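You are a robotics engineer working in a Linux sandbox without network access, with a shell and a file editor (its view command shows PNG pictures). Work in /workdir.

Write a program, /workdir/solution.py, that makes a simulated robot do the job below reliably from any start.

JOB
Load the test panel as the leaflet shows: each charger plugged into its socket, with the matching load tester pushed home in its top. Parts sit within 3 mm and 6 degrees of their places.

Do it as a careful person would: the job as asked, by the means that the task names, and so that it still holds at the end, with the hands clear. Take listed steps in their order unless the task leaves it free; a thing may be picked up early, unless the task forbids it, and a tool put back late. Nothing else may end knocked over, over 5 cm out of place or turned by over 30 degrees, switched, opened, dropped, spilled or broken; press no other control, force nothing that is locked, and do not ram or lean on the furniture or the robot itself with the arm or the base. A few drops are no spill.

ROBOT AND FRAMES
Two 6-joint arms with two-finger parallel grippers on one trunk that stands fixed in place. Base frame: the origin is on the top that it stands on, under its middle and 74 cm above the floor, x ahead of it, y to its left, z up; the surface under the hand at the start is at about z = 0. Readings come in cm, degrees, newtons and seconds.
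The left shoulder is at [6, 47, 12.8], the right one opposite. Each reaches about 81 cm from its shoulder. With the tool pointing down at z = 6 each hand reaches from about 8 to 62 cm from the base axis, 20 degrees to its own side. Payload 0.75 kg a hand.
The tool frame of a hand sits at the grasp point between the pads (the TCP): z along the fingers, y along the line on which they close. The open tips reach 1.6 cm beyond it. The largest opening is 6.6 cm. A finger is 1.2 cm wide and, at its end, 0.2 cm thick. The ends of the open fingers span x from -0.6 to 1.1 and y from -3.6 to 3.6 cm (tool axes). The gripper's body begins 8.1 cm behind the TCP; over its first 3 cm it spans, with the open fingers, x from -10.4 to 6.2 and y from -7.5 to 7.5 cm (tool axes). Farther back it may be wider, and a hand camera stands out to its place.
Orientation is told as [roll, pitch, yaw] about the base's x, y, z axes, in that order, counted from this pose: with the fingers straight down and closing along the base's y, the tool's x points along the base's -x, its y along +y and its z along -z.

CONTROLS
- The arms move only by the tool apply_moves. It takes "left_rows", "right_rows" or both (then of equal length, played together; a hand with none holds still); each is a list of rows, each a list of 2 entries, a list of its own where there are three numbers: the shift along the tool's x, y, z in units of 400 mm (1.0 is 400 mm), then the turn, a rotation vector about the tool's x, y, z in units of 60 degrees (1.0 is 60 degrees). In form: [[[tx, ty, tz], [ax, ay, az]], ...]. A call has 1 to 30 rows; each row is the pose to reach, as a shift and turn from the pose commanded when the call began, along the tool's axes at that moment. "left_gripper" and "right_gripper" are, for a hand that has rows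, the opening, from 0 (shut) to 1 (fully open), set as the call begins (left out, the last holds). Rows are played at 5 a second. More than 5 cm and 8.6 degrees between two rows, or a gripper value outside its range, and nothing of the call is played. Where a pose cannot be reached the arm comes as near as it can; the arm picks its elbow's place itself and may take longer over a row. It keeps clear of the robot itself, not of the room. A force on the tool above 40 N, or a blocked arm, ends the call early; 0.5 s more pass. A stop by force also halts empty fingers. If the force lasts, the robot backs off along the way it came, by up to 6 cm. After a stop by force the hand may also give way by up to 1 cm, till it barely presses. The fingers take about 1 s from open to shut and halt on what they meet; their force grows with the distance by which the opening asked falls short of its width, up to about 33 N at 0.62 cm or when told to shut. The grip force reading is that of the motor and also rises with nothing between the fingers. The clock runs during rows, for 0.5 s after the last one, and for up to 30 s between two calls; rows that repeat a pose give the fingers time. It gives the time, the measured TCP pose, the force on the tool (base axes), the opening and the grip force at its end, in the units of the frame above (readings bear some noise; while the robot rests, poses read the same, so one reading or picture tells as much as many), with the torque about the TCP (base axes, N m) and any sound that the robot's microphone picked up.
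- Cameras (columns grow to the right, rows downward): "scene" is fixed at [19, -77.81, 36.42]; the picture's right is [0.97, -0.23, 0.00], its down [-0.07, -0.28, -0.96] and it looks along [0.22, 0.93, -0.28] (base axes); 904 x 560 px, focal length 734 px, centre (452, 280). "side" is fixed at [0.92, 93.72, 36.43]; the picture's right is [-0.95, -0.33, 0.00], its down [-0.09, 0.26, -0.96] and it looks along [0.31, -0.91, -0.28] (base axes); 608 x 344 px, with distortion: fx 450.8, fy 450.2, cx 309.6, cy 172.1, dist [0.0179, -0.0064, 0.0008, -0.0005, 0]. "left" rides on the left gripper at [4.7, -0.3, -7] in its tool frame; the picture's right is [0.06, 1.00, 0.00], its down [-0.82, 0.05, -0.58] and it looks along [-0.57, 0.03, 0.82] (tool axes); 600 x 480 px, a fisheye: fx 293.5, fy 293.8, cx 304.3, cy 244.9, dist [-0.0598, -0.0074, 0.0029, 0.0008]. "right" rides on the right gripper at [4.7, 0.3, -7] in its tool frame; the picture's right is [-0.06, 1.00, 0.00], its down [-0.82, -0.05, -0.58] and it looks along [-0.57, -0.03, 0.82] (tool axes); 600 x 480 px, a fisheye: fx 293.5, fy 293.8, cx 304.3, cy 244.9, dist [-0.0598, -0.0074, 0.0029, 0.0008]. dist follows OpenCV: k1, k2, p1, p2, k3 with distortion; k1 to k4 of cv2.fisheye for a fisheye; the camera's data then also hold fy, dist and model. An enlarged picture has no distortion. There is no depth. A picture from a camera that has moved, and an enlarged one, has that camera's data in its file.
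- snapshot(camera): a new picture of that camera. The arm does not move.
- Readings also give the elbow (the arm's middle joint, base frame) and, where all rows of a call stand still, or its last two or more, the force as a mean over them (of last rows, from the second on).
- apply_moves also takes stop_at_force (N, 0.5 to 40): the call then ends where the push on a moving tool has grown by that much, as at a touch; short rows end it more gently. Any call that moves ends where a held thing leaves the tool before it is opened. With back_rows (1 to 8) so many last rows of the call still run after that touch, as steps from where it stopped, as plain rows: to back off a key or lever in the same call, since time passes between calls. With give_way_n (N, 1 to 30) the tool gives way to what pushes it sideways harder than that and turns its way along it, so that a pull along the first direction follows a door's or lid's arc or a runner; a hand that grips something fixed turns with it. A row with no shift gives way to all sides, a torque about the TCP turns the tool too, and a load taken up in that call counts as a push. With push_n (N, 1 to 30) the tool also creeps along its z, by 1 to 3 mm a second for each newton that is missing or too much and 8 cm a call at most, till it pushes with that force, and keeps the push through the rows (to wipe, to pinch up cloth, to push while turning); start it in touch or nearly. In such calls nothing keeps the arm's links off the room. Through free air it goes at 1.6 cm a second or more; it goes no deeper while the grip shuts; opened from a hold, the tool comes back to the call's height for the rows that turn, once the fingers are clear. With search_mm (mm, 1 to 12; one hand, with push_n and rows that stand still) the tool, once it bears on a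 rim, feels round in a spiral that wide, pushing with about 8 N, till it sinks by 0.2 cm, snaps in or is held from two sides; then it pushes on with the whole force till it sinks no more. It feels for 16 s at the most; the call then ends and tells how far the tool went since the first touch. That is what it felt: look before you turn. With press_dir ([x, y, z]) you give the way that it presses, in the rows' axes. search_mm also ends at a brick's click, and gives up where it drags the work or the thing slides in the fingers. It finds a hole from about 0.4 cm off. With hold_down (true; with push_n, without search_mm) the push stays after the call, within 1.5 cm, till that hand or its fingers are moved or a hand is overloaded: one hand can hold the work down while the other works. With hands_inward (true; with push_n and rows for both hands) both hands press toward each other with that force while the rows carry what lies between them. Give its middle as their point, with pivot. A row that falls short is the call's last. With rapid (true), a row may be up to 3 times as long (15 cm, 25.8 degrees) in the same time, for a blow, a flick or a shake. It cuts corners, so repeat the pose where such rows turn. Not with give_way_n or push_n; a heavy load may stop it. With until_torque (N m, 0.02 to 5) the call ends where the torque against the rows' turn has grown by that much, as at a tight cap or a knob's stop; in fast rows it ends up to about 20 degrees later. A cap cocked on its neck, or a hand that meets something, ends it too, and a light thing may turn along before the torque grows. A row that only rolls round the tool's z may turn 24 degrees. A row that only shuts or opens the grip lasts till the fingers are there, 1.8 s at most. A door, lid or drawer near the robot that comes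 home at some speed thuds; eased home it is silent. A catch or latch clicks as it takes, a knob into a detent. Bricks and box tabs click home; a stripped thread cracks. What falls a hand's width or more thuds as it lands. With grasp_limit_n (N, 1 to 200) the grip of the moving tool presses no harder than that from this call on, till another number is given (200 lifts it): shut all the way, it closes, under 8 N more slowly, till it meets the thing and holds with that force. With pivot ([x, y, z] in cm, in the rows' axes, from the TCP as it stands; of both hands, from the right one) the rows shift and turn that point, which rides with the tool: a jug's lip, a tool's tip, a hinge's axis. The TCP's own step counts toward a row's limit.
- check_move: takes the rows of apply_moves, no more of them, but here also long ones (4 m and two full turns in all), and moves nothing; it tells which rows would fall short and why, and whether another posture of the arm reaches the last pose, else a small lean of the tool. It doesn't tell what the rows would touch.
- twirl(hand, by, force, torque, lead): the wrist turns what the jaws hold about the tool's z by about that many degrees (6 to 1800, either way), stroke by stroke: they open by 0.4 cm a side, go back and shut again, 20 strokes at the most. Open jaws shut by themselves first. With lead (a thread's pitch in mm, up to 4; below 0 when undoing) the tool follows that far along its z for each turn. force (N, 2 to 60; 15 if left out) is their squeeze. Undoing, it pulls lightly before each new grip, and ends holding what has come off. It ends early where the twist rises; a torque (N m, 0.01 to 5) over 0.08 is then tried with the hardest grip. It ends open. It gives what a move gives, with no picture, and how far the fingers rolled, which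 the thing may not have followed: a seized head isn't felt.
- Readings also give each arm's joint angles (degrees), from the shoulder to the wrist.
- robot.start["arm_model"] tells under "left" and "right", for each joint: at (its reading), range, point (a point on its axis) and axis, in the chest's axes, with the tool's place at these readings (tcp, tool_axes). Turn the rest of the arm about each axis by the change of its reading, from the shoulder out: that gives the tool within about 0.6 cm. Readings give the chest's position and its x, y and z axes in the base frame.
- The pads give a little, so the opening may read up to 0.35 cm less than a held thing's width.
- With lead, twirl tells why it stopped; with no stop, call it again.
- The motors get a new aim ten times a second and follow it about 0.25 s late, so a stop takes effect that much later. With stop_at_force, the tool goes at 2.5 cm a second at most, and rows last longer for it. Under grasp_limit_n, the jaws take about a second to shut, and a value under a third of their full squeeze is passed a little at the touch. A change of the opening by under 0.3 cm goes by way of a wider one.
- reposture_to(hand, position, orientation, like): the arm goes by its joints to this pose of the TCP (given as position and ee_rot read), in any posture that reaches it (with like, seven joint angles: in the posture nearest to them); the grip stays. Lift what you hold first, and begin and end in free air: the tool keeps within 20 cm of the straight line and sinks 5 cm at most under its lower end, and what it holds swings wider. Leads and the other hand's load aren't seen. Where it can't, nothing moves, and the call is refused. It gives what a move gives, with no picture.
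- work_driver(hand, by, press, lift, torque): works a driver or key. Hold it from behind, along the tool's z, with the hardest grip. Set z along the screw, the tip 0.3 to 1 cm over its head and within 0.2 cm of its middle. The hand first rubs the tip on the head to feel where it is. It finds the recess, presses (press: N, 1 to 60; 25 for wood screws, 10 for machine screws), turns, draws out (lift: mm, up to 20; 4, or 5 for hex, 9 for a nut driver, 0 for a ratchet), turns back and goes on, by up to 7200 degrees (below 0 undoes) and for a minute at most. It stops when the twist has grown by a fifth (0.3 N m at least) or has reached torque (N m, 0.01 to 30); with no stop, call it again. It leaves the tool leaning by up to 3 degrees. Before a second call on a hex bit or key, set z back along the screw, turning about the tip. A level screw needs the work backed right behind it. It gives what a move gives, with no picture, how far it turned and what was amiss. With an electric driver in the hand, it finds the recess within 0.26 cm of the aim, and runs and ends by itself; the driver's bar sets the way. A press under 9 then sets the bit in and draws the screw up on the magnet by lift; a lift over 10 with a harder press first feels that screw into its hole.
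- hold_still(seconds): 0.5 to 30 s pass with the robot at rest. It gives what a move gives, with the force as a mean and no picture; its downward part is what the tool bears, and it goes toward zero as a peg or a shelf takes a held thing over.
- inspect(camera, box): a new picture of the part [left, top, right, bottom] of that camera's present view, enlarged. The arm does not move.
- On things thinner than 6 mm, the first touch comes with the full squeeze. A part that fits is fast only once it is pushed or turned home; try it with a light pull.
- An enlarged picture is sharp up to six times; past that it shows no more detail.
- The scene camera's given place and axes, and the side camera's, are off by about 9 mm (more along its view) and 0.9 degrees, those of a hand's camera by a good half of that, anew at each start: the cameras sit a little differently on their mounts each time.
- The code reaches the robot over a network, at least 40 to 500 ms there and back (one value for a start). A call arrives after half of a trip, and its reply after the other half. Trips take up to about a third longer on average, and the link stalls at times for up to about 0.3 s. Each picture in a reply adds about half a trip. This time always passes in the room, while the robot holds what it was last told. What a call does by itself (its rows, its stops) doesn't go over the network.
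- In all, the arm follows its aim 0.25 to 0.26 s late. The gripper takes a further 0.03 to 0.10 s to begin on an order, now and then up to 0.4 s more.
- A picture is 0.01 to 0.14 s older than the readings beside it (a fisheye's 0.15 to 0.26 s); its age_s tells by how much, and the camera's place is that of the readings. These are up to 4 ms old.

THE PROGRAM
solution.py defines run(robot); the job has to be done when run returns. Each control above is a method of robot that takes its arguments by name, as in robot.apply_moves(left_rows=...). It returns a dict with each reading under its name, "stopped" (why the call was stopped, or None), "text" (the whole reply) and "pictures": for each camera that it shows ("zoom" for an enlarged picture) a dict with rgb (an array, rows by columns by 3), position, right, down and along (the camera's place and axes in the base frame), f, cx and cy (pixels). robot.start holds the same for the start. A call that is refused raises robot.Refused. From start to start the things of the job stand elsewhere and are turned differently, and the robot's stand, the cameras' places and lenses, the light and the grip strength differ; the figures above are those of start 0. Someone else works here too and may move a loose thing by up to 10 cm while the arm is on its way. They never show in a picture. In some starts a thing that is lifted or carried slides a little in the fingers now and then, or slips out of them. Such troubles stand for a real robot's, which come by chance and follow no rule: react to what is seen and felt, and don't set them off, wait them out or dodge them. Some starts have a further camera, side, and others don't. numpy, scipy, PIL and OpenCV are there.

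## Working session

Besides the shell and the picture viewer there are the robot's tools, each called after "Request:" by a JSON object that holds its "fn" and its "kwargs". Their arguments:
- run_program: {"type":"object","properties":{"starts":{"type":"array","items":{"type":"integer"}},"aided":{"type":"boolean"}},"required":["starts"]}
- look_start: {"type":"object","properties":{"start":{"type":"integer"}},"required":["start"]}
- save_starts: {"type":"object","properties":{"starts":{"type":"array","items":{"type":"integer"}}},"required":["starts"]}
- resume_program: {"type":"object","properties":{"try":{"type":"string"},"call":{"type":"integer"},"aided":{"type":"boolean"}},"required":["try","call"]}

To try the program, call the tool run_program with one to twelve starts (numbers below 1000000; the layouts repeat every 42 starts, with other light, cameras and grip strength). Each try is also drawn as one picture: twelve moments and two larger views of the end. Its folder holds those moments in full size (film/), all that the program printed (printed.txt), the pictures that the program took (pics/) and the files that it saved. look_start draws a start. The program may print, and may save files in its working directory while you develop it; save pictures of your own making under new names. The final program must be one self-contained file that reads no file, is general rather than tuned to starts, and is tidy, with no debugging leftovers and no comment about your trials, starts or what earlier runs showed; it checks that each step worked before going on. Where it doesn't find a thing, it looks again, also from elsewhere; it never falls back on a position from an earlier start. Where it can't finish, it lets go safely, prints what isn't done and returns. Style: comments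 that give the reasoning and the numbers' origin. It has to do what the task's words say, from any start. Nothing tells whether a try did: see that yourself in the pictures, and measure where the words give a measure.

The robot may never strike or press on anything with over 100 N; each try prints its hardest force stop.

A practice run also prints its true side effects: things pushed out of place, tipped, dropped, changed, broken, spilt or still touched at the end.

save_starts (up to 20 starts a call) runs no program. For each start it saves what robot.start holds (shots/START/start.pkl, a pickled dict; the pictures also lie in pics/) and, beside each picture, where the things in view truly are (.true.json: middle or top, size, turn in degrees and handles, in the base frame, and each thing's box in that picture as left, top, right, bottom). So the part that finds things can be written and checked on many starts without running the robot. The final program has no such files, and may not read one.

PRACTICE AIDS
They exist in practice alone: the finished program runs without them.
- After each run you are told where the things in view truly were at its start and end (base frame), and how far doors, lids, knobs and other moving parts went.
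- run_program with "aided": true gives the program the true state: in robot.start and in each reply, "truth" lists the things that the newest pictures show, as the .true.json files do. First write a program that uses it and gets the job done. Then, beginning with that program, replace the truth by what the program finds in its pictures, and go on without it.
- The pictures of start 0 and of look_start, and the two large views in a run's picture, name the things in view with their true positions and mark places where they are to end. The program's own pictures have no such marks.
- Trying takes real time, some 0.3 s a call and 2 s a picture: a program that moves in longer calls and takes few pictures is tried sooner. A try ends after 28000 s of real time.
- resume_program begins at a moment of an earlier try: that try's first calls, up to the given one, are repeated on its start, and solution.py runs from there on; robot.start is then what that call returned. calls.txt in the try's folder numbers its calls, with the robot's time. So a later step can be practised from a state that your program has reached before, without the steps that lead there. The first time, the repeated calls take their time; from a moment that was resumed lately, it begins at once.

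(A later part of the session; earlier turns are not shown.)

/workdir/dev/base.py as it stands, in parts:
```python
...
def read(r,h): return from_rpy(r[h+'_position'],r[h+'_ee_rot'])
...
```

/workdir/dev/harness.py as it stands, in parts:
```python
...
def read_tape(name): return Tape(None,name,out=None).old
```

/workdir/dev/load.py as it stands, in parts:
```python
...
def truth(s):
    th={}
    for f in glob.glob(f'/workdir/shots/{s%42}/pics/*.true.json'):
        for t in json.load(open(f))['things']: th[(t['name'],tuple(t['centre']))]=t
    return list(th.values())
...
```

```bash
cd /workdir; cat src/60_finding.py src/70_looking.py
```

```text
# ---------------------------------------------------------------- finding things in pictures

BENCH_LOW, BENCH_HIGH = np.array([0.0, -58.0]), np.array([72.0, 62.0])  # what the arms can reach of it


def level_grid(low, high, height, cell):
    xs, ys = (np.arange(a, b, cell) for a, b in zip(low, high))
    return np.stack(np.meshgrid(xs, ys, [height], indexing="ij"), -1)[:, :, 0]


def lay_on(picture, points):
    """The picture's colours at an array of points, and whether it shows each."""
    return picture.sample(picture.project(points)), picture.shows(points.reshape(-1, 3)).reshape(points.shape[:-1])


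def peaks(scores, count, spacing):
    """Indices of the highest local maxima."""
    tops = np.argwhere(scores == ndimage.maximum_filter(scores, spacing))
    found = []
    for top in tops[np.argsort(-scores[tuple(tops.T)])]:
        if all(np.any(np.abs(top - other) > np.divide(spacing, 2)) for other in found):
            found.append(top)
        if len(found) == count:
            break
    return [tuple(top) for top in found]


def guess_panel(picture):
    """Likely poses of the panel: where six discs, brighter than all their surroundings, make its pattern."""
    cell = 0.5
    grid = level_grid(BENCH_LOW, BENCH_HIGH, PANEL_HEIGHT, cell)
    colours, seen = lay_on(picture, grid)
    level = ndimage.uniform_filter(tint(colours)[1], 2)
    around = np.max([np.roll(level, np.rint(3.6 * way[:2] / cell).astype(int), (0, 1))
                     for way in spin(Z, np.arange(0, 360, 45))[:, :3, 0]], 0)
    disc = ndimage.maximum_filter(np.clip(ndimage.uniform_filter(level, 7) - around, 0, 0.2) * seen, 3)
    yaws = np.arange(-40, 41, 4)
    scores = np.stack([sum(np.roll(disc, -np.rint(socket[:2] / cell).astype(int), (0, 1))
                           for socket in apply(spin(Z, yaw), SOCKETS)) for yaw in yaws], -1)
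    scores = ndimage.gaussian_filter(scores, 1)
    return [pose(turn(yaws[k] * Z), grid[i, j]) for i, j, k in peaks(scores, 3, (12, 12, 41))]


def find_furniture(pictures, model, solids):
    """The pose of a piece of furniture: where its outline best parts its paint from other colours."""
    cell = 0.8
    grid = level_grid(BENCH_LOW, BENCH_HIGH, model.level, cell)
    painted, count = np.zeros((2,) + grid.shape[:2])
    for picture in pictures:
        colours, seen = lay_on(picture, grid)
        painted += model.paint(colours) * seen
        count += seen
    share = painted / (count + 0.5) * np.all([solid.clearance(grid) > 0 for solid in solids], 0)
    patch = level_grid((-28, -28), (28.1, 28.1), 0, cell)
    yaws = np.arange(-45, 46, 3)
    scores = []
    for yaw in yaws:
        inside, outside = model.pattern(*np.moveaxis(patch @ turn(yaw * Z), -1, 0)[:2])
        scores.append(cv2.filter2D(share, -1, inside / inside.sum() - outside / outside.sum()))
    scores = np.stack(scores, -1)
    (i, j, k), = peaks(scores, 1, 3)
    guess = pose(turn(yaws[k] * Z), grid[i, j] * (1, 1, 0))
    views = [picture.among(solids, guess[:3, 3], 30) for picture in pictures]
    found = fit(views, model, guess, guess, [1, 1, 0.05, 0.05, 0.05, 3], [1.0, 0.5, 0.25])
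    found.score = scores[i, j, k]
    return found


class Sight:
    """A picture sorted into paints, leaving out what the known things hide or could be taken for."""

    STEP = 4  # pixels to a cell of the coarse maps

    def __init__(self, picture, bench, without=()):
        self.picture, self.maps, self.solids = picture, {}, bench.solids(without)
        columns, rows = (np.arange(0, size, self.STEP) for size in picture.size)
        pixels = np.stack(np.meshgrid(columns, rows), -1).astype(float)
        far = picture.eye + 200 * picture.rays(pixels)
        self.depth = np.full(pixels.shape[:2], 200, np.float32)

        def clear_of(solids):
            depth = np.min([200 * solid.entry(picture.eye, far, 0.25) for solid in solids], 0)
            np.minimum(self.depth, depth, out=self.depth)
            return depth > 200
        clear = picture.frames(pixels) & clear_of(picture.blockers + [bench.furniture["leaflet"]])
        self.usable = dict.fromkeys(PAINTS, clear)
        on_panel = apply(inverse(bench.calibration.panel()), picture.on_level(pixels, PANEL_HEIGHT))[..., :2]
        discs = norm(on_panel[..., None, :] - np.array(SOCKETS)[:, :2]).min(-1) < DISC_RADIUS + 0.3
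        sides = ~clear_of([bench.panel_solid()]) & np.any(np.abs(on_panel) > PANEL_HALF - 0.3, -1)
        self.usable["white"] = clear & ~discs
        self.usable["black"] = clear & ~sides & clear_of(bench.robot + [bench.furniture[name] for name in ("tray", "rack")])
        for part in bench.parts:
            if part not in without:
                self.usable[part.model.colour] = self.usable[part.model.colour] & clear_of(part.solids())

    def rate(self, points, colour, blur=0.1):
        """How far the picture tells of each point, and how much of that shows the paint; the blur is in cm."""
        picture = self.picture
        pixels, distances = picture.project(points), norm(points - picture.eye)
        blur = max(round(blur * picture.focal[0] / distances.mean()), 0.7)
        if colour not in self.maps:
            usable = cv2.warpAffine(self.usable[colour].astype(np.float32), self.STEP * np.eye(2, 3), picture.size)
            self.maps[colour] = np.dstack([usable * PAINTS[colour](picture.rgb), usable]).astype(np.float32)
        if (colour, blur) not in self.maps:
            self.maps[colour, blur] = cv2.GaussianBlur(self.maps[colour], (0, 0), blur)
        in_front = picture.sample(pixels / self.STEP, self.depth) > distances - 0.5
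        return np.moveaxis(picture.sample(pixels, self.maps[colour, blur]), -1, 0) * in_front


def hull_peaks(sights, model, low, high, count):
    """Places that show a part's paint from every side, the likeliest first."""
    cell = min(0.8, model.half[0])
    grid = np.stack([level_grid(low, high, height, cell) for height in np.arange(model.half[0], 9, 1.5 * cell)], 2)
    painted, known = sum(sight.rate(grid, model.colour) for sight in sights)
    share = ndimage.gaussian_filter((painted / (known + 0.7)) ** 3, (1, 1, 0.6), mode="constant")
    return [(grid[top], share[top]) for top in peaks(share, count, (9, 9, 9)) if share[top] > 0.03]


def silhouette(sights, model, frames, place):
    """For a pose or a stack of poses, the painted and the whole area that the body covers in the pictures."""
    points = apply(frames, model.skin)
    patches = model.patches @ np.swapaxes(frames[..., :3, :3], -1, -2)
    total = 0
    for sight in sights:
        ways = (sight.picture.eye - points) / norm(sight.picture.eye - place)
        area = np.maximum(np.sum(patches * ways, -1), 0) / norm(ways) ** 3
        total = total + np.sum(area * sight.rate(points, model.colour, 0.14 * model.half[1]), -1)
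    return total


def varied(sights, place, colour, count):
    """Up to so many of the sights that show a place, the nearest first and from differing sides."""
    block = place + corners((-1.5, -1.5, 0), (1.5, 1.5, 1.5))
    worth = np.array([sight.rate(block, colour)[1].mean() for sight in sights])
    ways = np.array([sight.picture.eye - place for sight in sights])
    worth = worth * (worth > 0.3) / norm(ways)
    chosen = []
    while len(chosen) < count and worth.max() > 0:
        chosen.append(sights[np.argmax(worth)])
        worth = worth * np.minimum(angle_between(ways, ways[np.argmax(worth)]) / 40, 1).round(2)
    return chosen


def climb(sights, model, frames, freedom):
    """Let poses climb to their best silhouettes, by shifts and turns in the base's axes. The best come first."""
    place = frames[0, :3, 3]
    for size, share in ((1, 1), (1, 1), (0.7, 0.6), (0.6, 0.6), (0.5, 0.7), (0.4, 1), (0.3, 1)):
        steps = (size * np.diag(np.repeat([0.6, 16], 3)))[freedom]
        nudges = from_twist(np.vstack([steps[:1] * 0, steps, -steps]))
        tried = pose(nudges[:, :3, :3] @ frames[:, None, :3, :3], frames[:, None, :3, 3] + nudges[:, :3, 3])
        painted, whole = silhouette(sights, model, tried, place)
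        scores = painted - 0.4 * whole
        up, down = np.split(scores[:, 1:] - scores[:, :1], 2, 1)
        step = 0.8 * np.clip((up - down) / np.maximum(-2 * (up + down), 1e-3), -1, 1) @ steps  # a parabola's top
        frames = pose(turn(step[:, 3:]) @ frames[:, :3, :3], frames[:, :3, 3] + step[:, :3])
        frames = frames[np.argsort(-scores.max(1))[:max(3, int(share * len(frames)))]]
    return frames


def locate(sights, model, place, hints=()):
    """The best pose of a part near a place, however it lies.

    Each way that a box can rest, and leaning poses, are tried against the silhouettes. The edges then
    decide among the best: they tell the width from the height and the stem's end from the other.
    """
    sights = varied(sights, place, model.colour, 6)
    if len(sights) < 2:
        return Fit(shift(*place))
    guesses = []
    for rest in (pose(), spin(Y, 90), spin(X, 90)):
        guesses.append(climb(sights, model, moved(spin(Z, np.arange(0, 180, 22.5)) @ rest, place), [0, 1, 2, 5])[0])
    leaning = spin(Z, np.arange(0, 360, 30))[:, None] @ np.array([spin(Y, 45), spin(X, 45), spin(X, 45) @ spin(Y, 90)])
    for frame in climb(sights, model, np.concatenate([guesses, moved(leaning.reshape(-1, 4, 4), place)]), range(6)):
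        if len(guesses) < 6 and all(np.abs(np.diag(frame.T @ other)[:3]).min() < 0.98 for other in guesses):
            guesses.append(frame)
    views = [sight.picture.among(sight.solids, place, 6) for sight in sights]

    def settle(guess):
        return fit(views, model, guess, guess, [1, 1, 1, 15, 15, 15], [0.6, 0.45, 0.3])
    guesses += [guess @ spin(X, 90) for guess in guesses[1:2]] + list(hints)
    fits = sorted((settle(guess) for guess in guesses), key=Fit.evidence)
    fits += [settle(one.frame @ spin(X, 180)) for one in fits[-3:]]
    best = max(fits, key=Fit.evidence)
    fits = [settle(best.frame @ spin(X, quarter)) for quarter in range(0, 360, 90)]
    if DEBUG: print([(round(f.support,2),f.count) for f in fits])
    best = settle(max(fits, key=Fit.evidence).frame)
    painted, whole = silhouette(sights, model, best.frame, place)
    best.cover = painted / (whole + 5)
    return best
DEBUG=0


# ---------------------------------------------------------------- looking round

def direction(azimuth, elevation):
    return turn(azimuth * Z) @ turn(-elevation * Y) @ X


class Scout:
    """Takes the hand cameras to good places and keeps the bench's model up to date."""

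    def __init__(self, arms, bench):
        self.arms, self.bench, self.calibration = arms, bench, bench.calibration
        self.pictures = []  # the wide views of the survey

    def go_to_see(self, target, way, distance, arms=None, **wishes):
        """Bring the better placed camera to where it sees the target. Returns that arm, if there is one."""
        options = []
        for arm in arms or self.arms:
            posture, miss = arm.vantage(target, way, distance, **wishes)
            if posture is not None:
                options.append((miss + norm(target - arm.chain.shoulder) / 30, arm.hand, arm, posture))
        if not options:
            return None
        _, _, arm, posture = min(options)
        arm.other.park()
        arm.travel(posture, rest=3)  # the rest lets the arm and the late picture come to a stand
        return arm

    def sight_panel(self, picture):
        """Fit the panel in a picture and calibrate by it. Tells whether that was possible."""
        calibration, pivot = self.calibration, pose(place=picture.tool[:3, 3])
        expected = calibration.panel()
        view = picture.among(self.bench.solids(), expected[:3, 3], 18)
        view.blockers = [solid for solid in view.blockers if solid.clearance(apply(expected, [-Z]))[0] > 0]
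        found = Fit(expected)
        if calibration.knows_panel:
            found = fit([view], PanelModel(), expected, pivot, [1, 1, 1, 2, 2, 2], [0.8, 0.4, 0.2, 0.1])
        if found.support < 0.72 and self.bench.floor > 0:
            spread = [3, 3, 3, 5, 5, 5]
            rough = max((fit([picture], PanelModel(False), guess, pivot, spread, [1.5, 1, 0.5])
                         for guess in guess_panel(picture)), key=lambda result: result.support * result.count)
            found = fit([picture], PanelModel(), rough.frame, pivot, spread, [0.4, 0.2, 0.1])
        if found.support < 0.65 or found.count < (120 if calibration.knows_panel else 380):
            return False
        if not calibration.knows_panel:
            calibration.values[-3:] = *found.frame[:2, 3], heading(found.frame[:3, 0])
            calibration.knows_panel = True
        learnt = picture.arm.learn(picture, found, pivot)
        picture.arm.place(picture)
        return learnt

    def wide_view(self, target, way, distance, arms=None, **wishes):
        """Add a view to the survey. Tells whether it also served to calibrate the arm."""
        arm = self.go_to_see(target, way, distance, arms, **wishes)
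        if arm is None:
            return False
        self.pictures.append(arm.look())
        return self.sight_panel(self.pictures[-1])

    def calibrate(self):
        """Find the panel and learn from it how each arm and camera is off."""
        for arm in self.arms:
            if not arm.find_mount(arm.picture(arm.robot.start["pictures"][arm.hand])):
                arm.grip(OPEN)
                arm.find_mount(arm.look())
            stopped = arm.slide(arm.chain.forward(arm.raised(arm.joints, max(34 - arm.tool[2, 3], 1))), 3.0)
            if stopped:
                raise Setback(stopped)
        for arm in self.arms:
            for x, y in ((27, 0), (30, 18), (18, 8), (42, 5), (30, -15)):
                if not self.calibration.knows_panel:
                    self.wide_view(np.array([x, y * arm.side, 5]), direction(90 * arm.side, 65), 42, [arm])
            if not self.calibration.knows_panel:
                continue
            # Views from differing sides and with the wrist rolled far both ways tell the joints' offsets apart.
            views = ((90, 55, 0), (140, 50, 100), (60, 60, -80), (110, 80, -130), (170, 50, 30),
                     (100, 45, 130), (70, 70, 60), (130, 65, -40))
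            good = 0
            for azimuth, elevation, roll in views:
                if good < 5:
                    good += self.wide_view(self.calibration.panel()[:3, 3], direction(azimuth * arm.side, elevation),
                                           38, [arm], roll=roll)
            if good < 3:
                raise Setback(f"the {arm.hand} camera does not make out the panel")
        if not self.calibration.knows_panel:
            raise Setback("the panel is not to be seen")

    def sweep(self, slant=0):
        """Wide views from above that cover the bench from several sides."""
        for x, y in ((14, -25), (42, -25), (46, 0), (48, 22), (46, 46), (28, 50), (18, 32), (12, 12)):
            self.wide_view(np.array([x, y, 0.0]), direction(60 * slant + 4 * y, 88 - 12 * slant), 42)
        self.balance()

    def balance(self):
        """Scale each camera's colours so that the panel's top has its usual blue-grey."""
        points = apply(self.calibration.panel(), np.outer(np.arange(-11, 12), Y))
        for arm in self.arms:
            own = [picture for picture in self.pictures if picture.arm is arm]
            colours = [colours[seen] for colours, seen in (lay_on(picture, points) for picture in own)]
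            if own:
                arm.gain = arm.gain * PANEL_COLOUR / np.median(np.concatenate(colours), 0)
            for picture in own:
                arm.place(picture)
```

```bash
cd /workdir; for f in load.py harness.py exp.py cache.py t33.py t34.py z.sh mont.py; do echo "=== $f"; cat dev/$f; done; cat solution.py; ls runs | tail -30; ls runs/016_start0 runs/016_start0/pics | head -80
```

```text
=== load.py
import os
os.environ["OPENBLAS_NUM_THREADS"]="1"; os.environ["OMP_NUM_THREADS"]="1"
import glob,pickle,sys,time,json
sys.path.insert(0,'/workdir/dev')
for _f in sorted(glob.glob('/workdir/src/*.py')): exec(compile(open(_f).read(),_f,'exec'))
from mont import mont
np.set_printoptions(precision=2,suppress=True,linewidth=170)
def readpose(r,h): return pose(Rotation.from_euler('xyz',r[h+'_ee_rot'],degrees=True).as_matrix()@np.diag([-1.,1,-1]),r[h+'_position'])
def draw(pic,items,gamma=.7,crop=None,scale=1):
    im=(255*np.clip(pic.rgb/255,0,1)**gamma).astype(np.uint8)
    if scale!=1: im=cv2.resize(im,None,fx=scale,fy=scale,interpolation=cv2.INTER_CUBIC)
    allp=[]
    for k,(m,T) in enumerate(items):
        rows=m.edges(apply(inverse(T),pic.eye)); P=apply(T,rows[:,:3]); ok=pic.shows(P); uv=(pic.project(P)+.5)*scale-.5
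        if k==0: allp=uv
        for (u,v),o in zip(uv,ok):
            if 0<=u<im.shape[1]-1 and 0<=v<im.shape[0]-1: im[int(round(v)),int(round(u))]=(255,0,255) if o else (0,120,255)
    if crop:
        c=(allp.min(0)+allp.max(0))/2; im=cv2.getRectSubPix(im,(crop,crop),(float(round(c[0])+.5),float(round(c[1])+.5)))
    return im
def truth(s):
    th={}
    for f in glob.glob(f'/workdir/shots/{s%42}/pics/*.true.json'):
        for t in json.load(open(f))['things']: th[(t['name'],tuple(t['centre']))]=t
    return list(th.values())
cv2.setNumThreads(1)
=== harness.py
# records every call so that a try can be replayed offline or resumed
import pickle,zlib,os,json,glob
class Tape:
    def __init__(s,robot=None,source=None,upto=0,out='tape.pkl'):
        s.robot=robot; s.seen=[]; s.n=0; s.old=[]; s.upto=upto
        if source:
            with open((glob.glob(f'/workdir/runs/{source}')+glob.glob(f'/workdir/runs/{source}*'))[0]+'/tape.pkl','rb') as f:
                while True:
                    try: s.old.append(pickle.load(f))
                    except Exception: break
        s.f=open(out,'wb') if out else None
        s.start=s.old[0][2] if source else robot.start
        s.Refused=robot.Refused if robot else type('Refused',(Exception,),{})
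        s.put(('start',{},s.start))
    def put(s,e):
        if s.f: pickle.dump(e,s.f); s.f.flush()
        s.seen.append((e[0],e[1],{"truth":e[2].get("truth")} if isinstance(e[2],dict) else e[2]))
    def __getattr__(s,name):
        def call(**kw):
            s.n+=1
            if s.old and (s.n<=s.upto or s.robot is None):
                if s.n>=len(s.old): raise SystemExit('end of tape')
                e=s.old[s.n]
                if e[0]!=name: raise SystemExit(f'tape diverged at {s.n}: {e[0]} vs {name}')
            else:
                try: e=(name,kw,getattr(s.robot,name)(**kw))
                except s.Refused as x: e=(name,kw,str(x))
            s.put(e)
            if isinstance(e[2],str): raise s.Refused(e[2])
            return e[2]
        return call
def read_tape(name): return Tape(None,name,out=None).old
=== exp.py
# helpers for the aided experiments
from harness import Tape,read_tape
def rig(robot):
    cal=Calibration(); senses=dict(robot.start); bench=Bench(cal,[Chain(robot.start,h).shoulder for h in HANDS])
    arms=[Arm(robot,h,bench,senses) for h in HANDS]; arms[0].other,arms[1].other=arms[1],arms[0]
    return cal,bench,arms,Scout(arms,bench)
def replay_pictures(name,upto=10**9,learn=True,values=None):
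    """all hand pictures of a try, with the calibration redone"""
    robot=Tape(None,name,out=None); cal,bench,arms,scout=rig(robot); senses=arms[0].senses; pics=[]; hands=dict(zip(HANDS,arms))
    if values is not None: cal.values=values; cal.knows_panel=True
    else:
        for a in arms: a.find_mount(a.picture(robot.start['pictures'][a.hand]))
    for i,(n,kw,r) in enumerate(robot.old[1:upto],1):
        if isinstance(r,str): continue
        if n in ('snapshot','inspect'):
            if kw['camera'] not in HANDS: continue
            p=hands[kw['camera']].picture(list(r['pictures'].values())[0]); p.call=i; pics.append(p)
            if n=='snapshot':
                scout.pictures.append(p)
                if learn: scout.sight_panel(p)
        elif n!='check_move': senses.update(r)
    for p in pics: p.arm.place(p)
    scout.balance()
    for p in pics: p.arm.place(p)
    return cal,bench,arms,scout,pics,robot
def all_truth(entries):
    th=[]
    for n,kw,r in entries:
        for t in (r.get('truth') or []) if isinstance(r,dict) else []:
            if not any(t['name']==u['name'] and norm(np.subtract(t['centre'],u['centre']))<1.5 for u in th): th.append(t)
    return th
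def quiet():
    f=open('log.txt','w')
    def p(*a):
        import builtins; builtins.print(*a,file=f,flush=True)
    globals()['print']=p
=== cache.py
exec(open('/workdir/dev/load.py').read()); exec(open('/workdir/dev/exp.py').read())
ST=[0,1,2,9,11,18,21,30,35,38,40,41]
def load(s,run='016'):
    f=f'/workdir/tmp/cal_{run}_{s}.npy'
    if os.path.exists(f):
        cal,bench,arms,scout,pics,robot=replay_pictures(f'{run}_start{s}',learn=False,values=np.load(f))
    else:
        cal,bench,arms,scout,pics,robot=replay_pictures(f'{run}_start{s}'); np.save(f,cal.values)
    return cal,bench,arms,scout,pics,robot
def tp(s):
    c=np.mean([t['centre'] for t in truth(s) if 'tester' in t['name']],0); return shift(round(c[0]-4),round(c[1]+26.5),5)
=== t33.py
exec(open('/workdir/dev/cache.py').read())
def furnish(cal,bench,scout,pics):
    for m in FURNITURE:
        r=find_furniture(pics,m,bench.robot+[bench.panel_solid()]+[v for k,v in bench.furniture.items() if k!='wall'])
        bench.furniture[m.name]=m.solid.at(r.frame); print(m.name,to_twist(inverse(cal.panel())@r.frame)[[0,1,5]],round(r.score,2),round(r.support,2),end=' | ')
    del bench.furniture['wall']; print()
def err(model,T,th,W):
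    c=apply(T,model.tip/2+model.half[2]/2*Z); best=min([t for t in th if t['name'].startswith(model.colour)],key=lambda t:norm(apply(W,t['centre'])-c))
    dy=(heading(T[:3,1])-heading(W[:3,0])-best['yaw']+90)%180-90
    return f"d={norm(apply(W,best['centre'])-c):.2f} dyaw={dy:.0f} tilt={angle_between(T[:3,2],Z):.0f}/{best['tilt']}"
if __name__=='__main__':
  for s in map(int,sys.argv[1:]):
    cal,bench,arms,scout,pics,robot=load(s); W=cal.panel()@inverse(tp(s)); th=all_truth(robot.old); t0=time.process_time()
    wide=scout.pictures[:19]; print('start',s); furnish(cal,bench,scout,wide); t1=time.process_time()
    sights=[Sight(p,bench) for p in wide]; t2=time.process_time()
    for m in MODELS.values():
        for place,share in hull_peaks(sights,m,BENCH_LOW,BENCH_HIGH,4):
            r=locate(sights,m,place)
            print('  ',m.colour,place,round(share,2),'sup',round(r.support,2),'cover',round(getattr(r,'cover',0),2),err(m,r.frame,th,W))
    print('time',round(t1-t0,1),round(t2-t1,1),round(time.process_time()-t2,1))
=== t34.py
exec(open('/workdir/dev/t33.py').read().split("if __name__")[0])
import re
rng=np.random.default_rng(0); ims=[];lab=[]
for s in map(int,sys.argv[2:]):
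    cal,bench,arms,scout,pics,robot=load(s); W=cal.panel()@inverse(tp(s)); th=all_truth(robot.old)
    for m,T in zip(FURNITURE,(None,shift(4,27.5,-5),shift(4,-26.5,-5))):
        bench.furniture[m.name]=m.solid.at(cal.panel()@T if T is not None else find_furniture(scout.pictures[:19],m,bench.robot).frame)
    del bench.furniture['wall']
    groups={}
    for l in open(f'runs/016_start{s}/log.txt'):
        m=re.match(r'charger (\d+) \[(.*)\]',l)
        if m: groups.setdefault(m[2],[]).append([p for p in pics if p.call==int(m[1])][0])
    for k,ps in groups.items():
        c=np.array(k.split(),float); t=min(th,key=lambda t:norm(t['centre']-c)); m=MODELS[t['name'].split()[0]]; sights=[Sight(p,bench) for p in ps]; res=[]
        t0=time.process_time()
        for sub in ([0,1,2],[0,1],[0,2],[1,2]):
            if max(sub)<len(sights): res.append(locate([sights[i] for i in sub],m,apply(W,c)+rng.uniform(-1,1,3)+.7*Z))
        ref=res[0]; e=err(m,ref.frame,th,W); mm=re.search(r'd=([\d.]+) dyaw=(\S+) tilt=(\d+)/(\d+)',e)
        bad=float(mm[1])>.25 or abs(int(mm[3])-int(mm[4]))>4
        d=[(norm(r.frame[:3,3]-ref.frame[:3,3]),min(apart(r.frame,ref.frame@spin(Z,k))[1] for k in (0,180))) for r in res[1:]]
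        print(s,m.colour[:2],' '.join(f'{r.support:.2f}/{getattr(r,"cover",0):.2f}' for r in res),e if bad else '',[f'{a:.1f},{b:.0f}' for a,b in d if a>.25 or b>5] or '',flush=True)
        for r,sub,(a,b) in zip(res,([0,1,2],[0,1],[0,2],[1,2]),[(bad,0)]+d):
            if a>.3 or b>8: ims+=[draw(sights[i].picture,[(m,r.frame)],crop=330) for i in sub[:2]]; lab+=[s,s]
if ims: mont(ims[:24],sys.argv[1],6,lab,.9)
=== z.sh
(python3 dev/t34.py tmp/a.png 0 9 1 2 11 18 > tmp/o1 & python3 dev/t34.py tmp/b.png 21 30 35 38 40 41 > tmp/o2; wait); cat tmp/o1 tmp/o2 | grep -E "\[|d="
=== mont.py
import sys
from PIL import Image, ImageDraw
def mont(ims,out,cols=3,labels=None,scale=1):
    ims=[Image.fromarray(i) if not hasattr(i,'save') else i for i in ims]
    if scale!=1: ims=[i.resize((int(i.width*scale),int(i.height*scale)),Image.LANCZOS) for i in ims]
    w=max(i.width for i in ims);h=max(i.height for i in ims)
    W=Image.new('RGB',(w*min(cols,len(ims)),h*((len(ims)+cols-1)//cols)))
    for k,i in enumerate(ims):
        W.paste(i,((k%cols)*w,(k//cols)*h))
        ImageDraw.Draw(W).text(((k%cols)*w+3,(k//cols)*h+3),str(labels[k] if labels else k),fill=(255,255,0))
    W.save(out)
if __name__=='__main__':
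    mont([Image.open(f).convert('RGB') for f in sys.argv[4:]],sys.argv[1],int(sys.argv[2]),[f.split('/')[-1] for f in sys.argv[4:]],float(sys.argv[3]))
exec(open('/workdir/dev/load.py').read()); exec(open('/workdir/dev/exp.py').read())
def run(robot):
    quiet(); robot=Tape(robot); cal,bench,arms,scout=rig(robot)
    scout.calibrate(); scout.sweep(); print('survey',robot.n,arms[0].senses['time_s'],cal.values[24:],cal.misfit)
    th=all_truth(robot.seen); P=cal.panel(); lf=[t for t in th if t['name']=='leaflet'][0]; F=shift(*lf['centre'][:2],0)@spin(Z,lf['yaw']+90)
    bench.furniture={'tray':box((-6.5,-10,-5),(6.5,10,-1.8)).at(P@shift(4,27.5,0)),'rack':box((-5.7,-8,-5),(5.7,8,1.8)).at(P@shift(4,-26.5,0)),
       'leaflet':Solid([(x,y,z) for y in (-21,21) for x,z in ((-9.7,0),(3,26.6),(9.7,26.6),(9.7,0))]).at(F),'wall':box((11,-150,0),(50,150,150)).at(shift(F[0,3],0,0))}
    ch=[t for t in th if 'charger' in t['name']]; bench.floor=0
    for t in ch:
        p=Part(ChargerModel('white'),shift(*t['centre'])); bench.parts.append(p); t['part']=p
    c=apply(F,(-6.5,-12,7.5)); a=scout.go_to_see(c+F[:3,:3]@(-2,0,1),F[:3,:3]@direction(180,42),27)
    if a: print('leaflet',robot.n); a.look(); a.look(c,22)
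    for t in sorted(ch,key=lambda t:t['centre'][1]):
        c=np.array(t['centre']); side=1 if c[1]>-3 else -1; az=heading(np.array([6,47*side,0])-c)
        for way in (direction(az,85),direction(az+50,50),direction(az-50,50)):
            try: a=scout.go_to_see(c,way,24,without=[t['part']])
            except Setback as e: print('setback',e); continue
            if a: p=a.look(c,15); print('charger',robot.n,c,a.hand,round(float(angle_between(p.eye-c,way))),norm(p.eye-c).round())
            else: print('none')
    c=apply(P,(4,-26.5,2.2))
    for way in (direction(200,55),direction(-70,60)):
        a=scout.go_to_see(c,way,26)
        if a: a.look(c,22); scout.sight_panel(a.look())
    print('end',arms[0].senses['time_s'],time.process_time())
002_start1
005_start1
006_start0
007_start0
008_start0
008_start14
008_start8
009_start7
010_start7
010_start8
011_start49
012_start49
013_start49
014_start49
015_start6
015_start9
016_start0
016_start1
016_start11
016_start18
016_start2
016_start21
016_start30
016_start35
016_start38
016_start40
016_start41
016_start9
runs/016_start0:
calls.txt
film
film.png
log.txt
pics
printed.txt
solution.py
tape.pkl

runs/016_start0/pics:
000_left.json
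000_left.png
000_right.json
000_right.png
000_scene.json
000_scene.png
000_side.json
000_side.png
006_left.json
006_left.png
009_left.json
009_left.png
011_left.json
011_left.png
014_left.json
014_left.png
016_left.json
016_left.png
019_left.json
019_left.png
023_right.json
023_right.png
025_right.json
025_right.png
028_right.json
028_right.png
030_right.json
030_right.png
033_right.json
033_right.png
035_right.json
035_right.png
038_right.json
038_right.png
040_right.json
040_right.png
044_left.json
044_left.png
047_left.json
047_left.png
049_left.json
049_left.png
052_left.json
052_left.png
054_left.json
054_left.png
058_right.json
058_right.png
059_zoom.json
059_zoom.png
063_zoom.json
063_zoom.png
066_zoom.json
066_zoom.png
068_zoom.json
068_zoom.png
071_zoom.json
071_zoom.png
073_zoom.json
073_zoom.png
076_zoom.json
076_zoom.png
078_zoom.json
078_zoom.png
080_zoom.json
080_zoom.png
083_zoom.json
083_zoom.png
085_zoom.json
```

View /workdir/runs/016_start0/film.png

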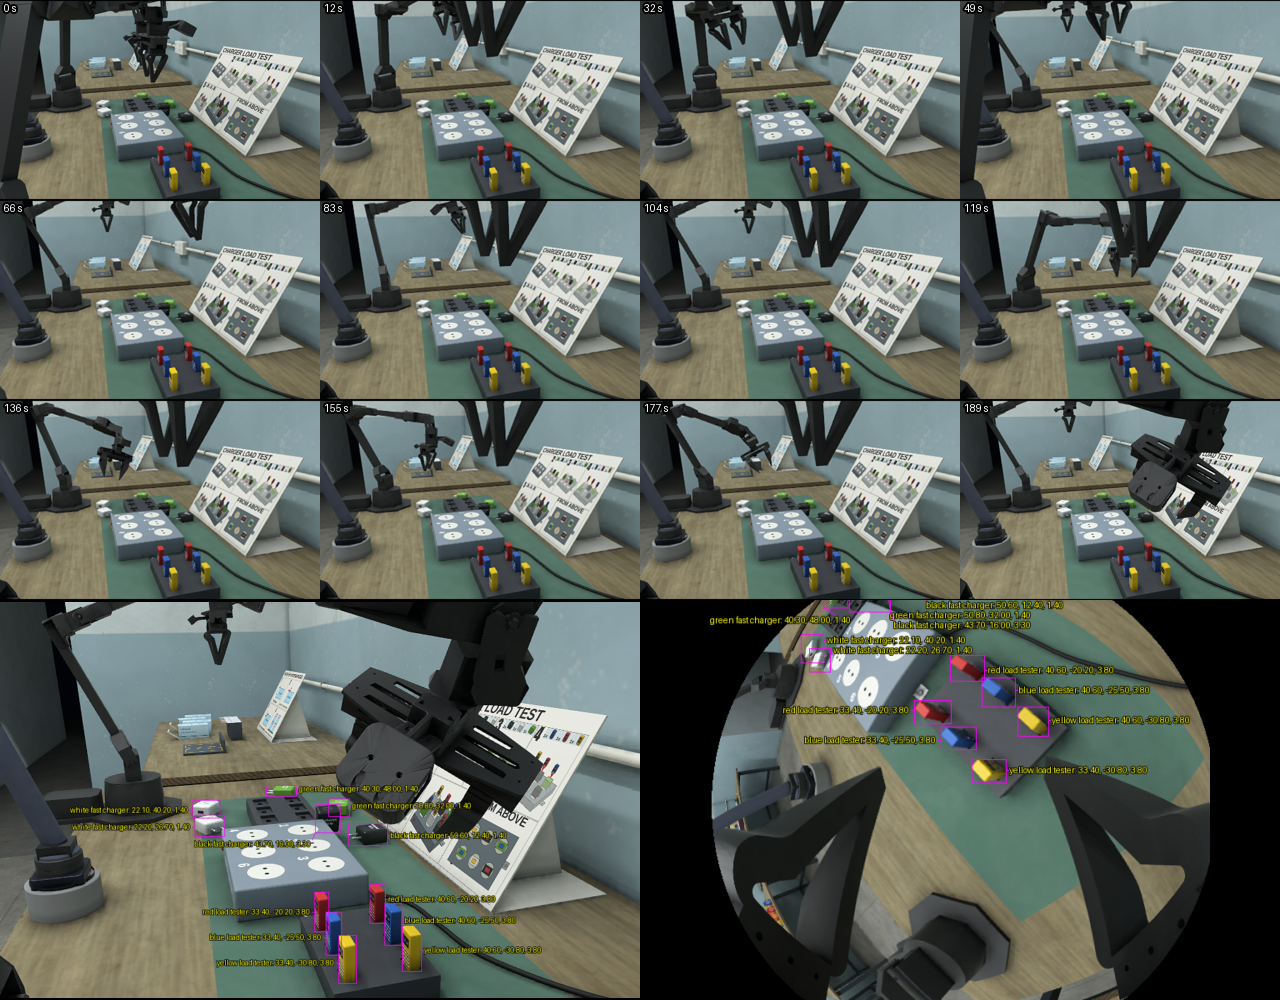

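```bash
cd /workdir; (python3 dev/t33.py 0 9 1 2 11 18 > tmp/o1 2>&1 & python3 dev/t33.py 21 30 35 38 40 41 > tmp/o2 2>&1; wait); cat tmp/o1 tmp/o2 | grep -v "d=0.[0-3].* dyaw=-\?[0-5] " | head -150
```

```text
start 0
leaflet [23.9   0.43  1.17] 0.79 0.84 | tray [ 3.99 27.48  0.04] 0.8 0.72 | rack [  4.   -26.49   0.02] 0.52 0.72 | 
   white [  0.8 -26.    8.6] 0.31 sup 0.13 cover 0.87 d=57.71 dyaw=-45 tilt=86/90
   white [ 0.8 -6.8  8.6] 0.26 sup 0.1 cover 0.89 d=43.93 dyaw=-5 tilt=71/90
   black [44.  15.6  5. ] 0.79 sup 0.45 cover 0.85 d=1.80 dyaw=-0 tilt=165/17
   black [  0.8 -39.6   8.6] 0.37 sup 0.31 cover 0.88 d=71.38 dyaw=-75 tilt=98/17
   black [ 59.2 -55.6   6.2] 0.26 sup 0.65 cover 0.45 d=67.27 dyaw=-5 tilt=92/90
   red [23.4  11.55  2.6 ] 0.03 sup 0.61 cover 0.16 d=31.51 dyaw=65 tilt=137/0
time 4.1 2.9 61.5
start 9
leaflet [22.76 -2.51 -1.93] 0.8 0.82 | tray [ 3.98 27.49  0.01] 0.79 0.7 | rack [  4.01 -26.5    0.03] 0.47 0.69 | 
   white [35.2 15.6  2.6] 0.18 sup 0.38 cover 0.24 d=24.61 dyaw=-1 tilt=154/90
   white [11.2 -8.4  5. ] 0.12 sup 0.0 cover 0.0 d=23.51 dyaw=32 tilt=80/90
   black [13.6 34.8  2.6] 0.6 sup 0.51 cover 0.81 d=0.07 dyaw=44 tilt=91/90
   black [64.8 17.2  2.6] 0.42 sup 0.21 cover 0.8 d=29.47 dyaw=-62 tilt=40/90
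   black [64.8 26.   1.4] 0.4 sup 0.26 cover 0.7 d=32.24 dyaw=84 tilt=48/90
time 3.7 3.1 47.5
start 1
leaflet [22.58  4.4  -3.22] 0.84 0.82 | tray [ 4.01 27.46  0.03] 0.83 0.73 | rack [  4.   -26.5   -0.02] 0.5 0.73 | 
   white [ 0.  -7.6  8.6] 0.19 sup 0.07 cover 0.96 d=34.39 dyaw=89 tilt=85/90
   white [0.8 6.  8.6] 0.19 sup 0.08 cover 0.84 d=26.93 dyaw=-13 tilt=127/90
   black [  0.8 -39.6   8.6] 0.31 sup 0.37 cover 0.91 d=82.84 dyaw=36 tilt=73/90
   black [ 69.6 -29.2   6.2] 0.19 sup 0.38 cover 0.65 d=57.01 dyaw=68 tilt=107/90
time 3.7 2.7 50.2
start 2
leaflet [20.59  6.32  1.6 ] 0.78 0.8 | tray [ 3.99 27.5   0.11] 0.8 0.72 | rack [  3.96 -26.49  -0.12] 0.51 0.75 | 
   white [ 4.8 59.6  7.4] 0.35 sup 0.2 cover 0.74 d=39.36 dyaw=65 tilt=94/90
   white [14.4 34.8  2.6] 0.23 sup 0.62 cover 0.27 d=14.08 dyaw=-66 tilt=91/90
   black [35.2 60.4  2.6] 0.49 sup 0.32 cover 0.82 d=31.57 dyaw=57 tilt=84/90
   black [52.8 59.6  1.4] 0.49 sup 0.4 cover 0.76 d=37.34 dyaw=-6 tilt=79/90
time 4.0 2.5 52.7
start 11
leaflet [21.71 -4.81  0.73] 0.86 0.83 | tray [ 4.   27.48  0.1 ] 0.83 0.7 | rack [  4.   -26.52  -0.09] 0.51 0.72 | 
   white [40.  11.6  3.8] 0.74 sup 0.77 cover 0.7 d=0.09 dyaw=28 tilt=90/90
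   white [  0.8 -15.6   8.6] 0.24 sup 0.08 cover 0.93 d=48.68 dyaw=3 tilt=109/90
   white [ 0.8 -6.8  8.6] 0.23 sup 0.09 cover 0.92 d=42.16 dyaw=-24 tilt=80/90
   black [ 7.2 60.4  7.4] 0.37 sup 0.17 cover 0.79 d=31.52 dyaw=-65 tilt=93/90
   black [40.  13.2  3.8] 0.24 sup 0.43 cover 0.5 d=10.18 dyaw=25 tilt=91/90
   blue [  8.45 -56.05   7.48] 0.03 sup 0.62 cover 0.21 d=34.18 dyaw=52 tilt=126/0
time 4.1 2.7 53.3
start 18
leaflet [24.31  1.73  1.26] 0.76 0.85 | tray [ 4.   27.51  0.02] 0.8 0.72 | rack [  3.71 -26.43  -2.81] 0.53 0.54 | 
   white [  0.8 -26.    8.6] 0.24 sup 0.19 cover 0.85 d=63.16 dyaw=-90 tilt=98/90
   white [0.8 6.8 8.6] 0.22 sup 0.12 cover 0.92 d=53.59 dyaw=24 tilt=89/90
   black [ 68.8 -26.8   7.4] 0.23 sup 0.38 cover 0.73 d=70.84 dyaw=-50 tilt=112/90
   black [ 23.2 -55.6   8.6] 0.21 sup 0.57 cover 0.45 d=70.99 dyaw=-59 tilt=99/90
   blue [  8.45 -56.7    8.45] 0.05 sup 0.0 cover 0 d=36.40 dyaw=0 tilt=0/0
time 4.0 2.5 52.1
start 21
leaflet [ 20.22 -11.13   7.88] 0.86 0.82 | tray [ 4.   27.53  0.03] 0.84 0.71 | rack [  3.97 -26.46  -0.05] 0.52 0.7 | 
   white [12.  34.   2.6] 0.21 sup 0.47 cover 0.3 d=37.73 dyaw=74 tilt=84/90
   white [20.8  3.6  5. ] 0.19 sup 0.0 cover 0.0 d=32.27 dyaw=-35 tilt=90/90
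   black [  0.8 -40.4   7.4] 0.42 sup 0.38 cover 0.89 d=76.13 dyaw=28 tilt=90/90
   black [ 56.8 -57.2   6.2] 0.25 sup 0.54 cover 0.54 d=84.94 dyaw=-85 tilt=107/90
time 4.4 2.7 56.2
start 30
leaflet [21.09  1.26  1.37] 0.8 0.84 | tray [ 4.   27.51 -0.01] 0.82 0.68 | rack [  3.96 -26.49  -0.13] 0.52 0.69 | 
   white [16.  -9.2  5. ] 0.2 sup 0.0 cover 0.4 d=26.51 dyaw=16 tilt=91/41
   white [36.   0.4  2.6] 0.19 sup 0.43 cover 0.15 d=10.15 dyaw=-87 tilt=136/41
   black [68.8 53.2  1.4] 0.35 sup 0.36 cover 0.59 d=35.86 dyaw=53 tilt=113/90
   black [68.8 24.4  1.4] 0.3 sup 0.34 cover 0.69 d=27.36 dyaw=-88 tilt=140/90
time 4.0 2.8 51.0
start 35
leaflet [22.3  -0.61 -0.17] 0.82 0.81 | tray [ 4.02 27.52  0.09] 0.81 0.72 | rack [  4.   -26.45  -0.03] 0.48 0.71 | 
   white [32.8 -4.4  2.6] 0.16 sup 0.41 cover 0.19 d=29.57 dyaw=74 tilt=138/90
   white [31.2 38.   2.6] 0.16 sup 0.46 cover 0.23 d=13.43 dyaw=2 tilt=96/90
   black [64.  26.   2.6] 0.46 sup 0.28 cover 0.76 d=36.22 dyaw=58 tilt=60/90
   black [64.  50.8  1.4] 0.37 sup 0.32 cover 0.72 d=36.67 dyaw=-37 tilt=105/90
   red [8.45 5.7  2.6 ] 0.03 sup 0.75 cover 0.12 d=33.02 dyaw=-66 tilt=159/0
time 3.1 2.1 56.6
start 38
leaflet [23.    2.9   4.16] 0.82 0.84 | tray [ 4.   27.55  0.04] 0.86 0.73 | rack [  3.96 -26.47  -0.07] 0.52 0.74 | 
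   white [44.8 18.8  2.6] 0.17 sup 0.32 cover 0.13 d=13.77 dyaw=15 tilt=95/90
   white [20.8  4.4  5. ] 0.17 sup 0.54 cover 0.34 d=20.97 dyaw=-37 tilt=94/90
   black [70.4 30.8  6.2] 0.36 sup 0.37 cover 0.8 d=28.01 dyaw=66 tilt=60/90
   black [  0.8 -40.4   8.6] 0.35 sup 0.41 cover 0.8 d=72.78 dyaw=-84 tilt=70/90
time 3.6 2.8 53.2
start 40
leaflet [24.62 -0.32 -1.1 ] 0.8 0.83 | tray [ 4.03 27.54  0.03] 0.86 0.76 | rack [  4.01 -26.47  -0.1 ] 0.53 0.74 | 
   white [25.6  6.   5. ] 0.17 sup 0.24 cover 0.16 d=23.70 dyaw=20 tilt=26/90
   white [26.4 14.   5. ] 0.15 sup 0.62 cover 0.03 d=14.48 dyaw=80 tilt=115/90
   black [ 69.6 -16.4   7.4] 0.45 sup 0.4 cover 0.88 d=49.84 dyaw=49 tilt=83/90
   black [ 0.8 40.4  7.4] 0.39 sup 0.24 cover 0.86 d=52.62 dyaw=-82 tilt=80/90
time 3.5 2.4 49.8
start 41
leaflet [24.05 10.89  0.13] 0.79 0.82 | tray [ 3.99 27.47  0.14] 0.79 0.68 | rack [  3.98 -26.47  -0.05] 0.52 0.67 | 
   white [15.2 -9.2  5. ] 0.22 sup 0.49 cover 0.0 d=22.61 dyaw=-64 tilt=87/29
   white [37.6 33.2  2.6] 0.22 sup 0.47 cover 0.3 d=9.02 dyaw=36 tilt=104/90
   black [68.  53.2  2.6] 0.4 sup 0.32 cover 0.69 d=42.48 dyaw=60 tilt=56/90
   black [68.8 36.4  2.6] 0.39 sup 0.27 cover 0.71 d=33.78 dyaw=60 tilt=56/90
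time 3.9 2.5 51.2
```

```bash
cd /workdir; cat > dev/t36.py <<'E'
exec(open('/workdir/dev/cache.py').read())
t=read_tape('015_start6')
for n,kw,r in t:
    if isinstance(r,dict) and 'snap' in r.get('text',''):
        print({k:v for k,v in r.items() if k not in('truth','pictures')}); break
for x in truth(0)[:30]: print({k:v for k,v in x.items() if k!='box'})
E
python3 dev/t36.py | cut -c1-1800; python3 dev/mont.py tmp/a.png 2 1 runs/016_start0/pics/059_zoom.png $(ls runs/016_start21/pics/*zoom.png | head -1)
```

```text
{'name': 'white fast charger', 'centre': [22.2, 26.7, 1.4], 'size': [4.4, 2.8, 6.9], 'yaw': -155.0, 'tilt': 90, 'foot_top_z': [0.0, 2.8]}
{'name': 'yellow load tester', 'centre': [40.6, -30.8, 3.8], 'size': [2.2, 1.3, 6.1], 'yaw': -90.0, 'tilt': 0, 'foot_top_z': [0.7, 6.8]}
{'name': 'black fast charger', 'centre': [50.6, 12.4, 1.4], 'size': [4.4, 2.8, 6.9], 'yaw': 94.0, 'tilt': 90, 'foot_top_z': [0.0, 2.8]}
{'name': 'red load tester', 'centre': [40.6, -20.2, 3.8], 'size': [2.2, 1.3, 6.1], 'yaw': -90.0, 'tilt': 0, 'foot_top_z': [0.7, 6.8]}
{'name': 'green fast charger', 'centre': [50.8, 32.0, 1.4], 'size': [4.4, 2.8, 6.9], 'yaw': -20.0, 'tilt': 90, 'foot_top_z': [0.0, 2.8]}
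{'name': 'blue load tester', 'centre': [40.6, -25.5, 3.8], 'size': [2.2, 1.3, 6.1], 'yaw': -90.0, 'tilt': 0, 'foot_top_z': [0.7, 6.8]}
{'name': 'green fast charger', 'centre': [40.3, 48.0, 1.4], 'size': [4.4, 2.8, 6.9], 'yaw': 68.0, 'tilt': 90, 'foot_top_z': [0.0, 2.8]}
{'name': 'blue load tester', 'centre': [33.4, -25.5, 3.8], 'size': [2.2, 1.3, 6.1], 'yaw': -90.0, 'tilt': 0, 'foot_top_z': [0.7, 6.8]}
{'name': 'white fast charger', 'centre': [22.1, 40.2, 1.4], 'size': [4.4, 2.8, 6.9], 'yaw': -31.0, 'tilt': 90, 'foot_top_z': [0.0, 2.8]}
{'name': 'yellow load tester', 'centre': [33.4, -30.8, 3.8], 'size': [2.2, 1.3, 6.1], 'yaw': -90.0, 'tilt': 0, 'foot_top_z': [0.7, 6.8]}
{'name': 'black fast charger', 'centre': [43.7, 16.0, 3.3], 'size': [4.4, 2.8, 6.9], 'yaw': 179.0, 'tilt': 17, 'foot_top_z': [-0.4, 7.0]}
{'name': 'red load tester', 'centre': [33.4, -20.2, 3.8], 'size': [2.2, 1.3, 6.1], 'yaw': -90.0, 'tilt': 0, 'foot_top_z': [0.7, 6.8]}
{'name': 'leaflet', 'centre': [66.6, 1.6, 13.3], 'size': [42.0, 19.3, 26.5], 'yaw': -89.0, 'tilt': 0, 'foot_top_z': [0.0, 26.5]}
```

View /workdir/tmp/a.png

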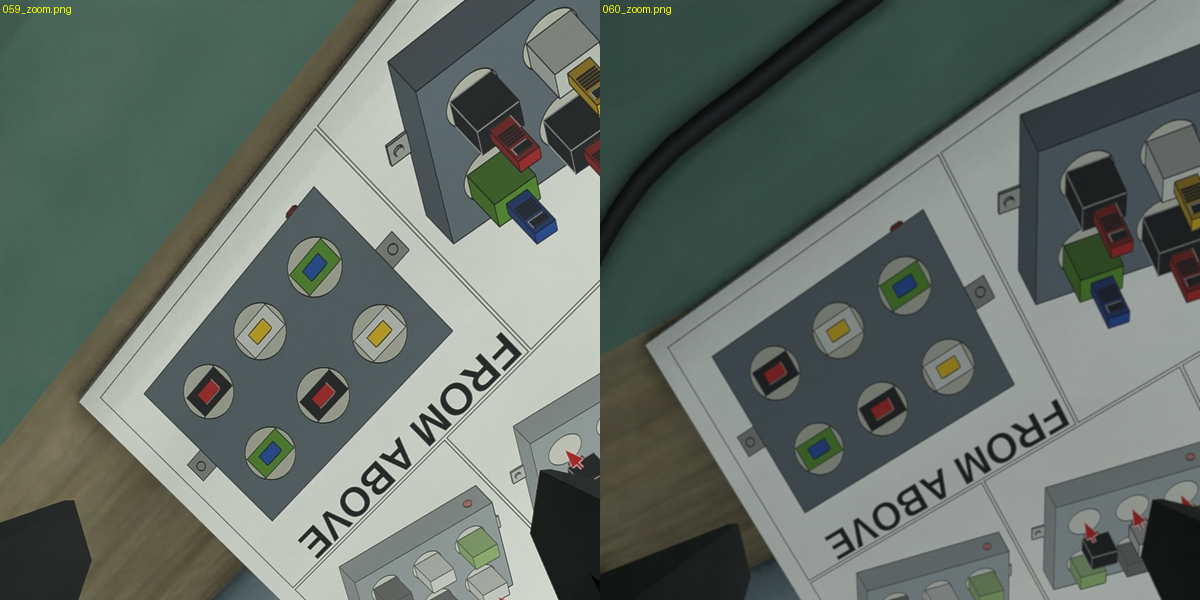

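```bash
cd /workdir; cat > dev/t36.py <<'E'
exec(open('/workdir/dev/cache.py').read())
for name in ('015_start6','015_start9','014_start49','013_start49'):
  t=read_tape(name); print(name,len(t))
  for i,(n,kw,r) in enumerate(t):
    if isinstance(r,dict) and 'snap' in str({k:v for k,v in r.items() if k not in('truth','pictures')}):
        print(i,{k:v for k,v in r.items() if k not in('truth','pictures','arm_model')}); sys.exit()
E
python3 dev/t36.py | cut -c1-2500; cat runs/015_start9/solution.py
```

```text
015_start6 51
015_start9 53
014_start49 227
42 {'stopped': 'stopped in row 3 (left hand): it sank and bears again, or is held from two sides; the commanded pose is now the measured one', 'text': "time_s: 104.7\nleft_position: [18.45, 14.4, 9.13]\nleft_ee_rot: [-1.1, 4.4, -1.3]\nleft_force: [1.2, -1.1, 0.8]\nleft_mean force: [1.31, 0.43, 7.83]\nleft_moment: [0.01, 0.21, -0.04]\nleft_finger_gap: 4.29\nleft_gripper_force: 23.0\nleft_joint angles: [66.6, 4.4, 0.0, 111.7, 4.9, 64.8, 63.1]\nleft_elbow: [9.36, 39.42, 42.5]\nright_position: [24.52, -41.77, 27.04]\nright_ee_rot: [2.7, 1.8, -0.9]\nright_force: [0.1, -0.2, 0.8]\nright_mean force: [0.67, 0.28, 0.21]\nright_moment: [-0.02, -0.04, -0.02]\nright_finger_gap: 6.58\nright_gripper_force: 0.1\nright_joint angles: [12.6, -30.2, 0.0, 110.1, 3.1, 101.2, 14.1]\nright_elbow: [-3.62, -49.53, 41.62]\nleft joints allow a turn about the tool's z of: [230.0, -110.0]\nthe left tool went since the first touch: [-0.01, 0.02, -1.12]\nchest position: [-0.01, 0.01, 12.8]\nchest axes: [[1.0, 0.0, 0.0], [0.0, 1.0, 0.0], [0.0, 0.0, 1.0]]\nheard: snap\nstopped in row 3 (left hand): it sank and bears again, or is held from two sides; the commanded pose is now the measured one", 'time_s': 104.7, 'left_position': [18.45, 14.4, 9.13], 'left_ee_rot':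 [-1.1, 4.4, -1.3], 'left_force': [1.2, -1.1, 0.8], 'left_mean force': [1.31, 0.43, 7.83], 'left_moment': [0.01, 0.21, -0.04], 'left_finger_gap': 4.29, 'left_gripper_force': 23.0, 'left_joint angles': [66.6, 4.4, 0.0, 111.7, 4.9, 64.8, 63.1], 'left_elbow': [9.36, 39.42, 42.5], 'right_position': [24.52, -41.77, 27.04], 'right_ee_rot': [2.7, 1.8, -0.9], 'right_force': [0.1, -0.2, 0.8], 'right_mean force': [0.67, 0.28, 0.21], 'right_moment': [-0.02, -0.04, -0.02], 'right_finger_gap': 6.58, 'right_gripper_force': 0.1, 'right_joint angles': [12.6, -30.2, 0.0, 110.1, 3.1, 101.2, 14.1], 'right_elbow': [-3.62, -49.53, 41.62], "left joints allow a turn about the tool's z of": [230.0, -110.0], 'the left tool went since the first touch': [-0.01, 0.02, -1.12], 'chest position': [-0.01, 0.01, 12.8], 'chest axes': [[1.0, 0.0, 0.0], [0.0, 1.0, 0.0], [0.0, 0.0, 1.0]], 'heard': 'snap', 'stopped in row 3 (left hand)': 'it sank and bears again, or is held from two sides; the commanded pose is now the measured one'}
exec(open('/workdir/dev/load.py').read()); exec(open('/workdir/dev/exp.py').read())
def run(robot):
    robot=Tape(robot); cal,bench,arms,scout=rig(robot); t0=time.process_time()
    old=Arm.learn
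    def learn(a,p,f,pv):
        g=cal.panel(); ok=old(a,p,f,pv); print(a.hand,a.joints.round(),p.eye.round(),round(f.support,2),f.count,to_twist(inverse(pv)@f.frame@inverse(g)@pv),ok); return ok
    Arm.learn=learn
    scout.calibrate(); print(robot.n,arms[0].senses['time_s']); scout.sweep(); print(robot.n,arms[0].senses['time_s'],time.process_time()-t0)
    print(cal.values[:24].reshape(2,12),cal.values[24:])
    L=arms[0]; arms[1].park(); L.travel(L.chain.solve(pose(HAND_DOWN,(30,20,34))))
    for y,z,t in ((0,9,45),(0,9,25),(0,14,45),(6,9,45),(10,9,45),(0,9,0),(8,3,0),(12,3,0)):
        Ts=[L.chain.forward(L.chain.solve(pose(turn(-t*Y)@HAND_DOWN,(x,y,z)))) for x in np.arange(27,-2,-1.)]
        tw=[to_twist(inverse(L.aim)@T) for T in Ts]
        print(y,z,t,robot.check_move(left_rows=[[(w[:3]/40).tolist(),(w[3:]/60).tolist()] for w in tw])['text'][:260])
    print('.'*3000)
```

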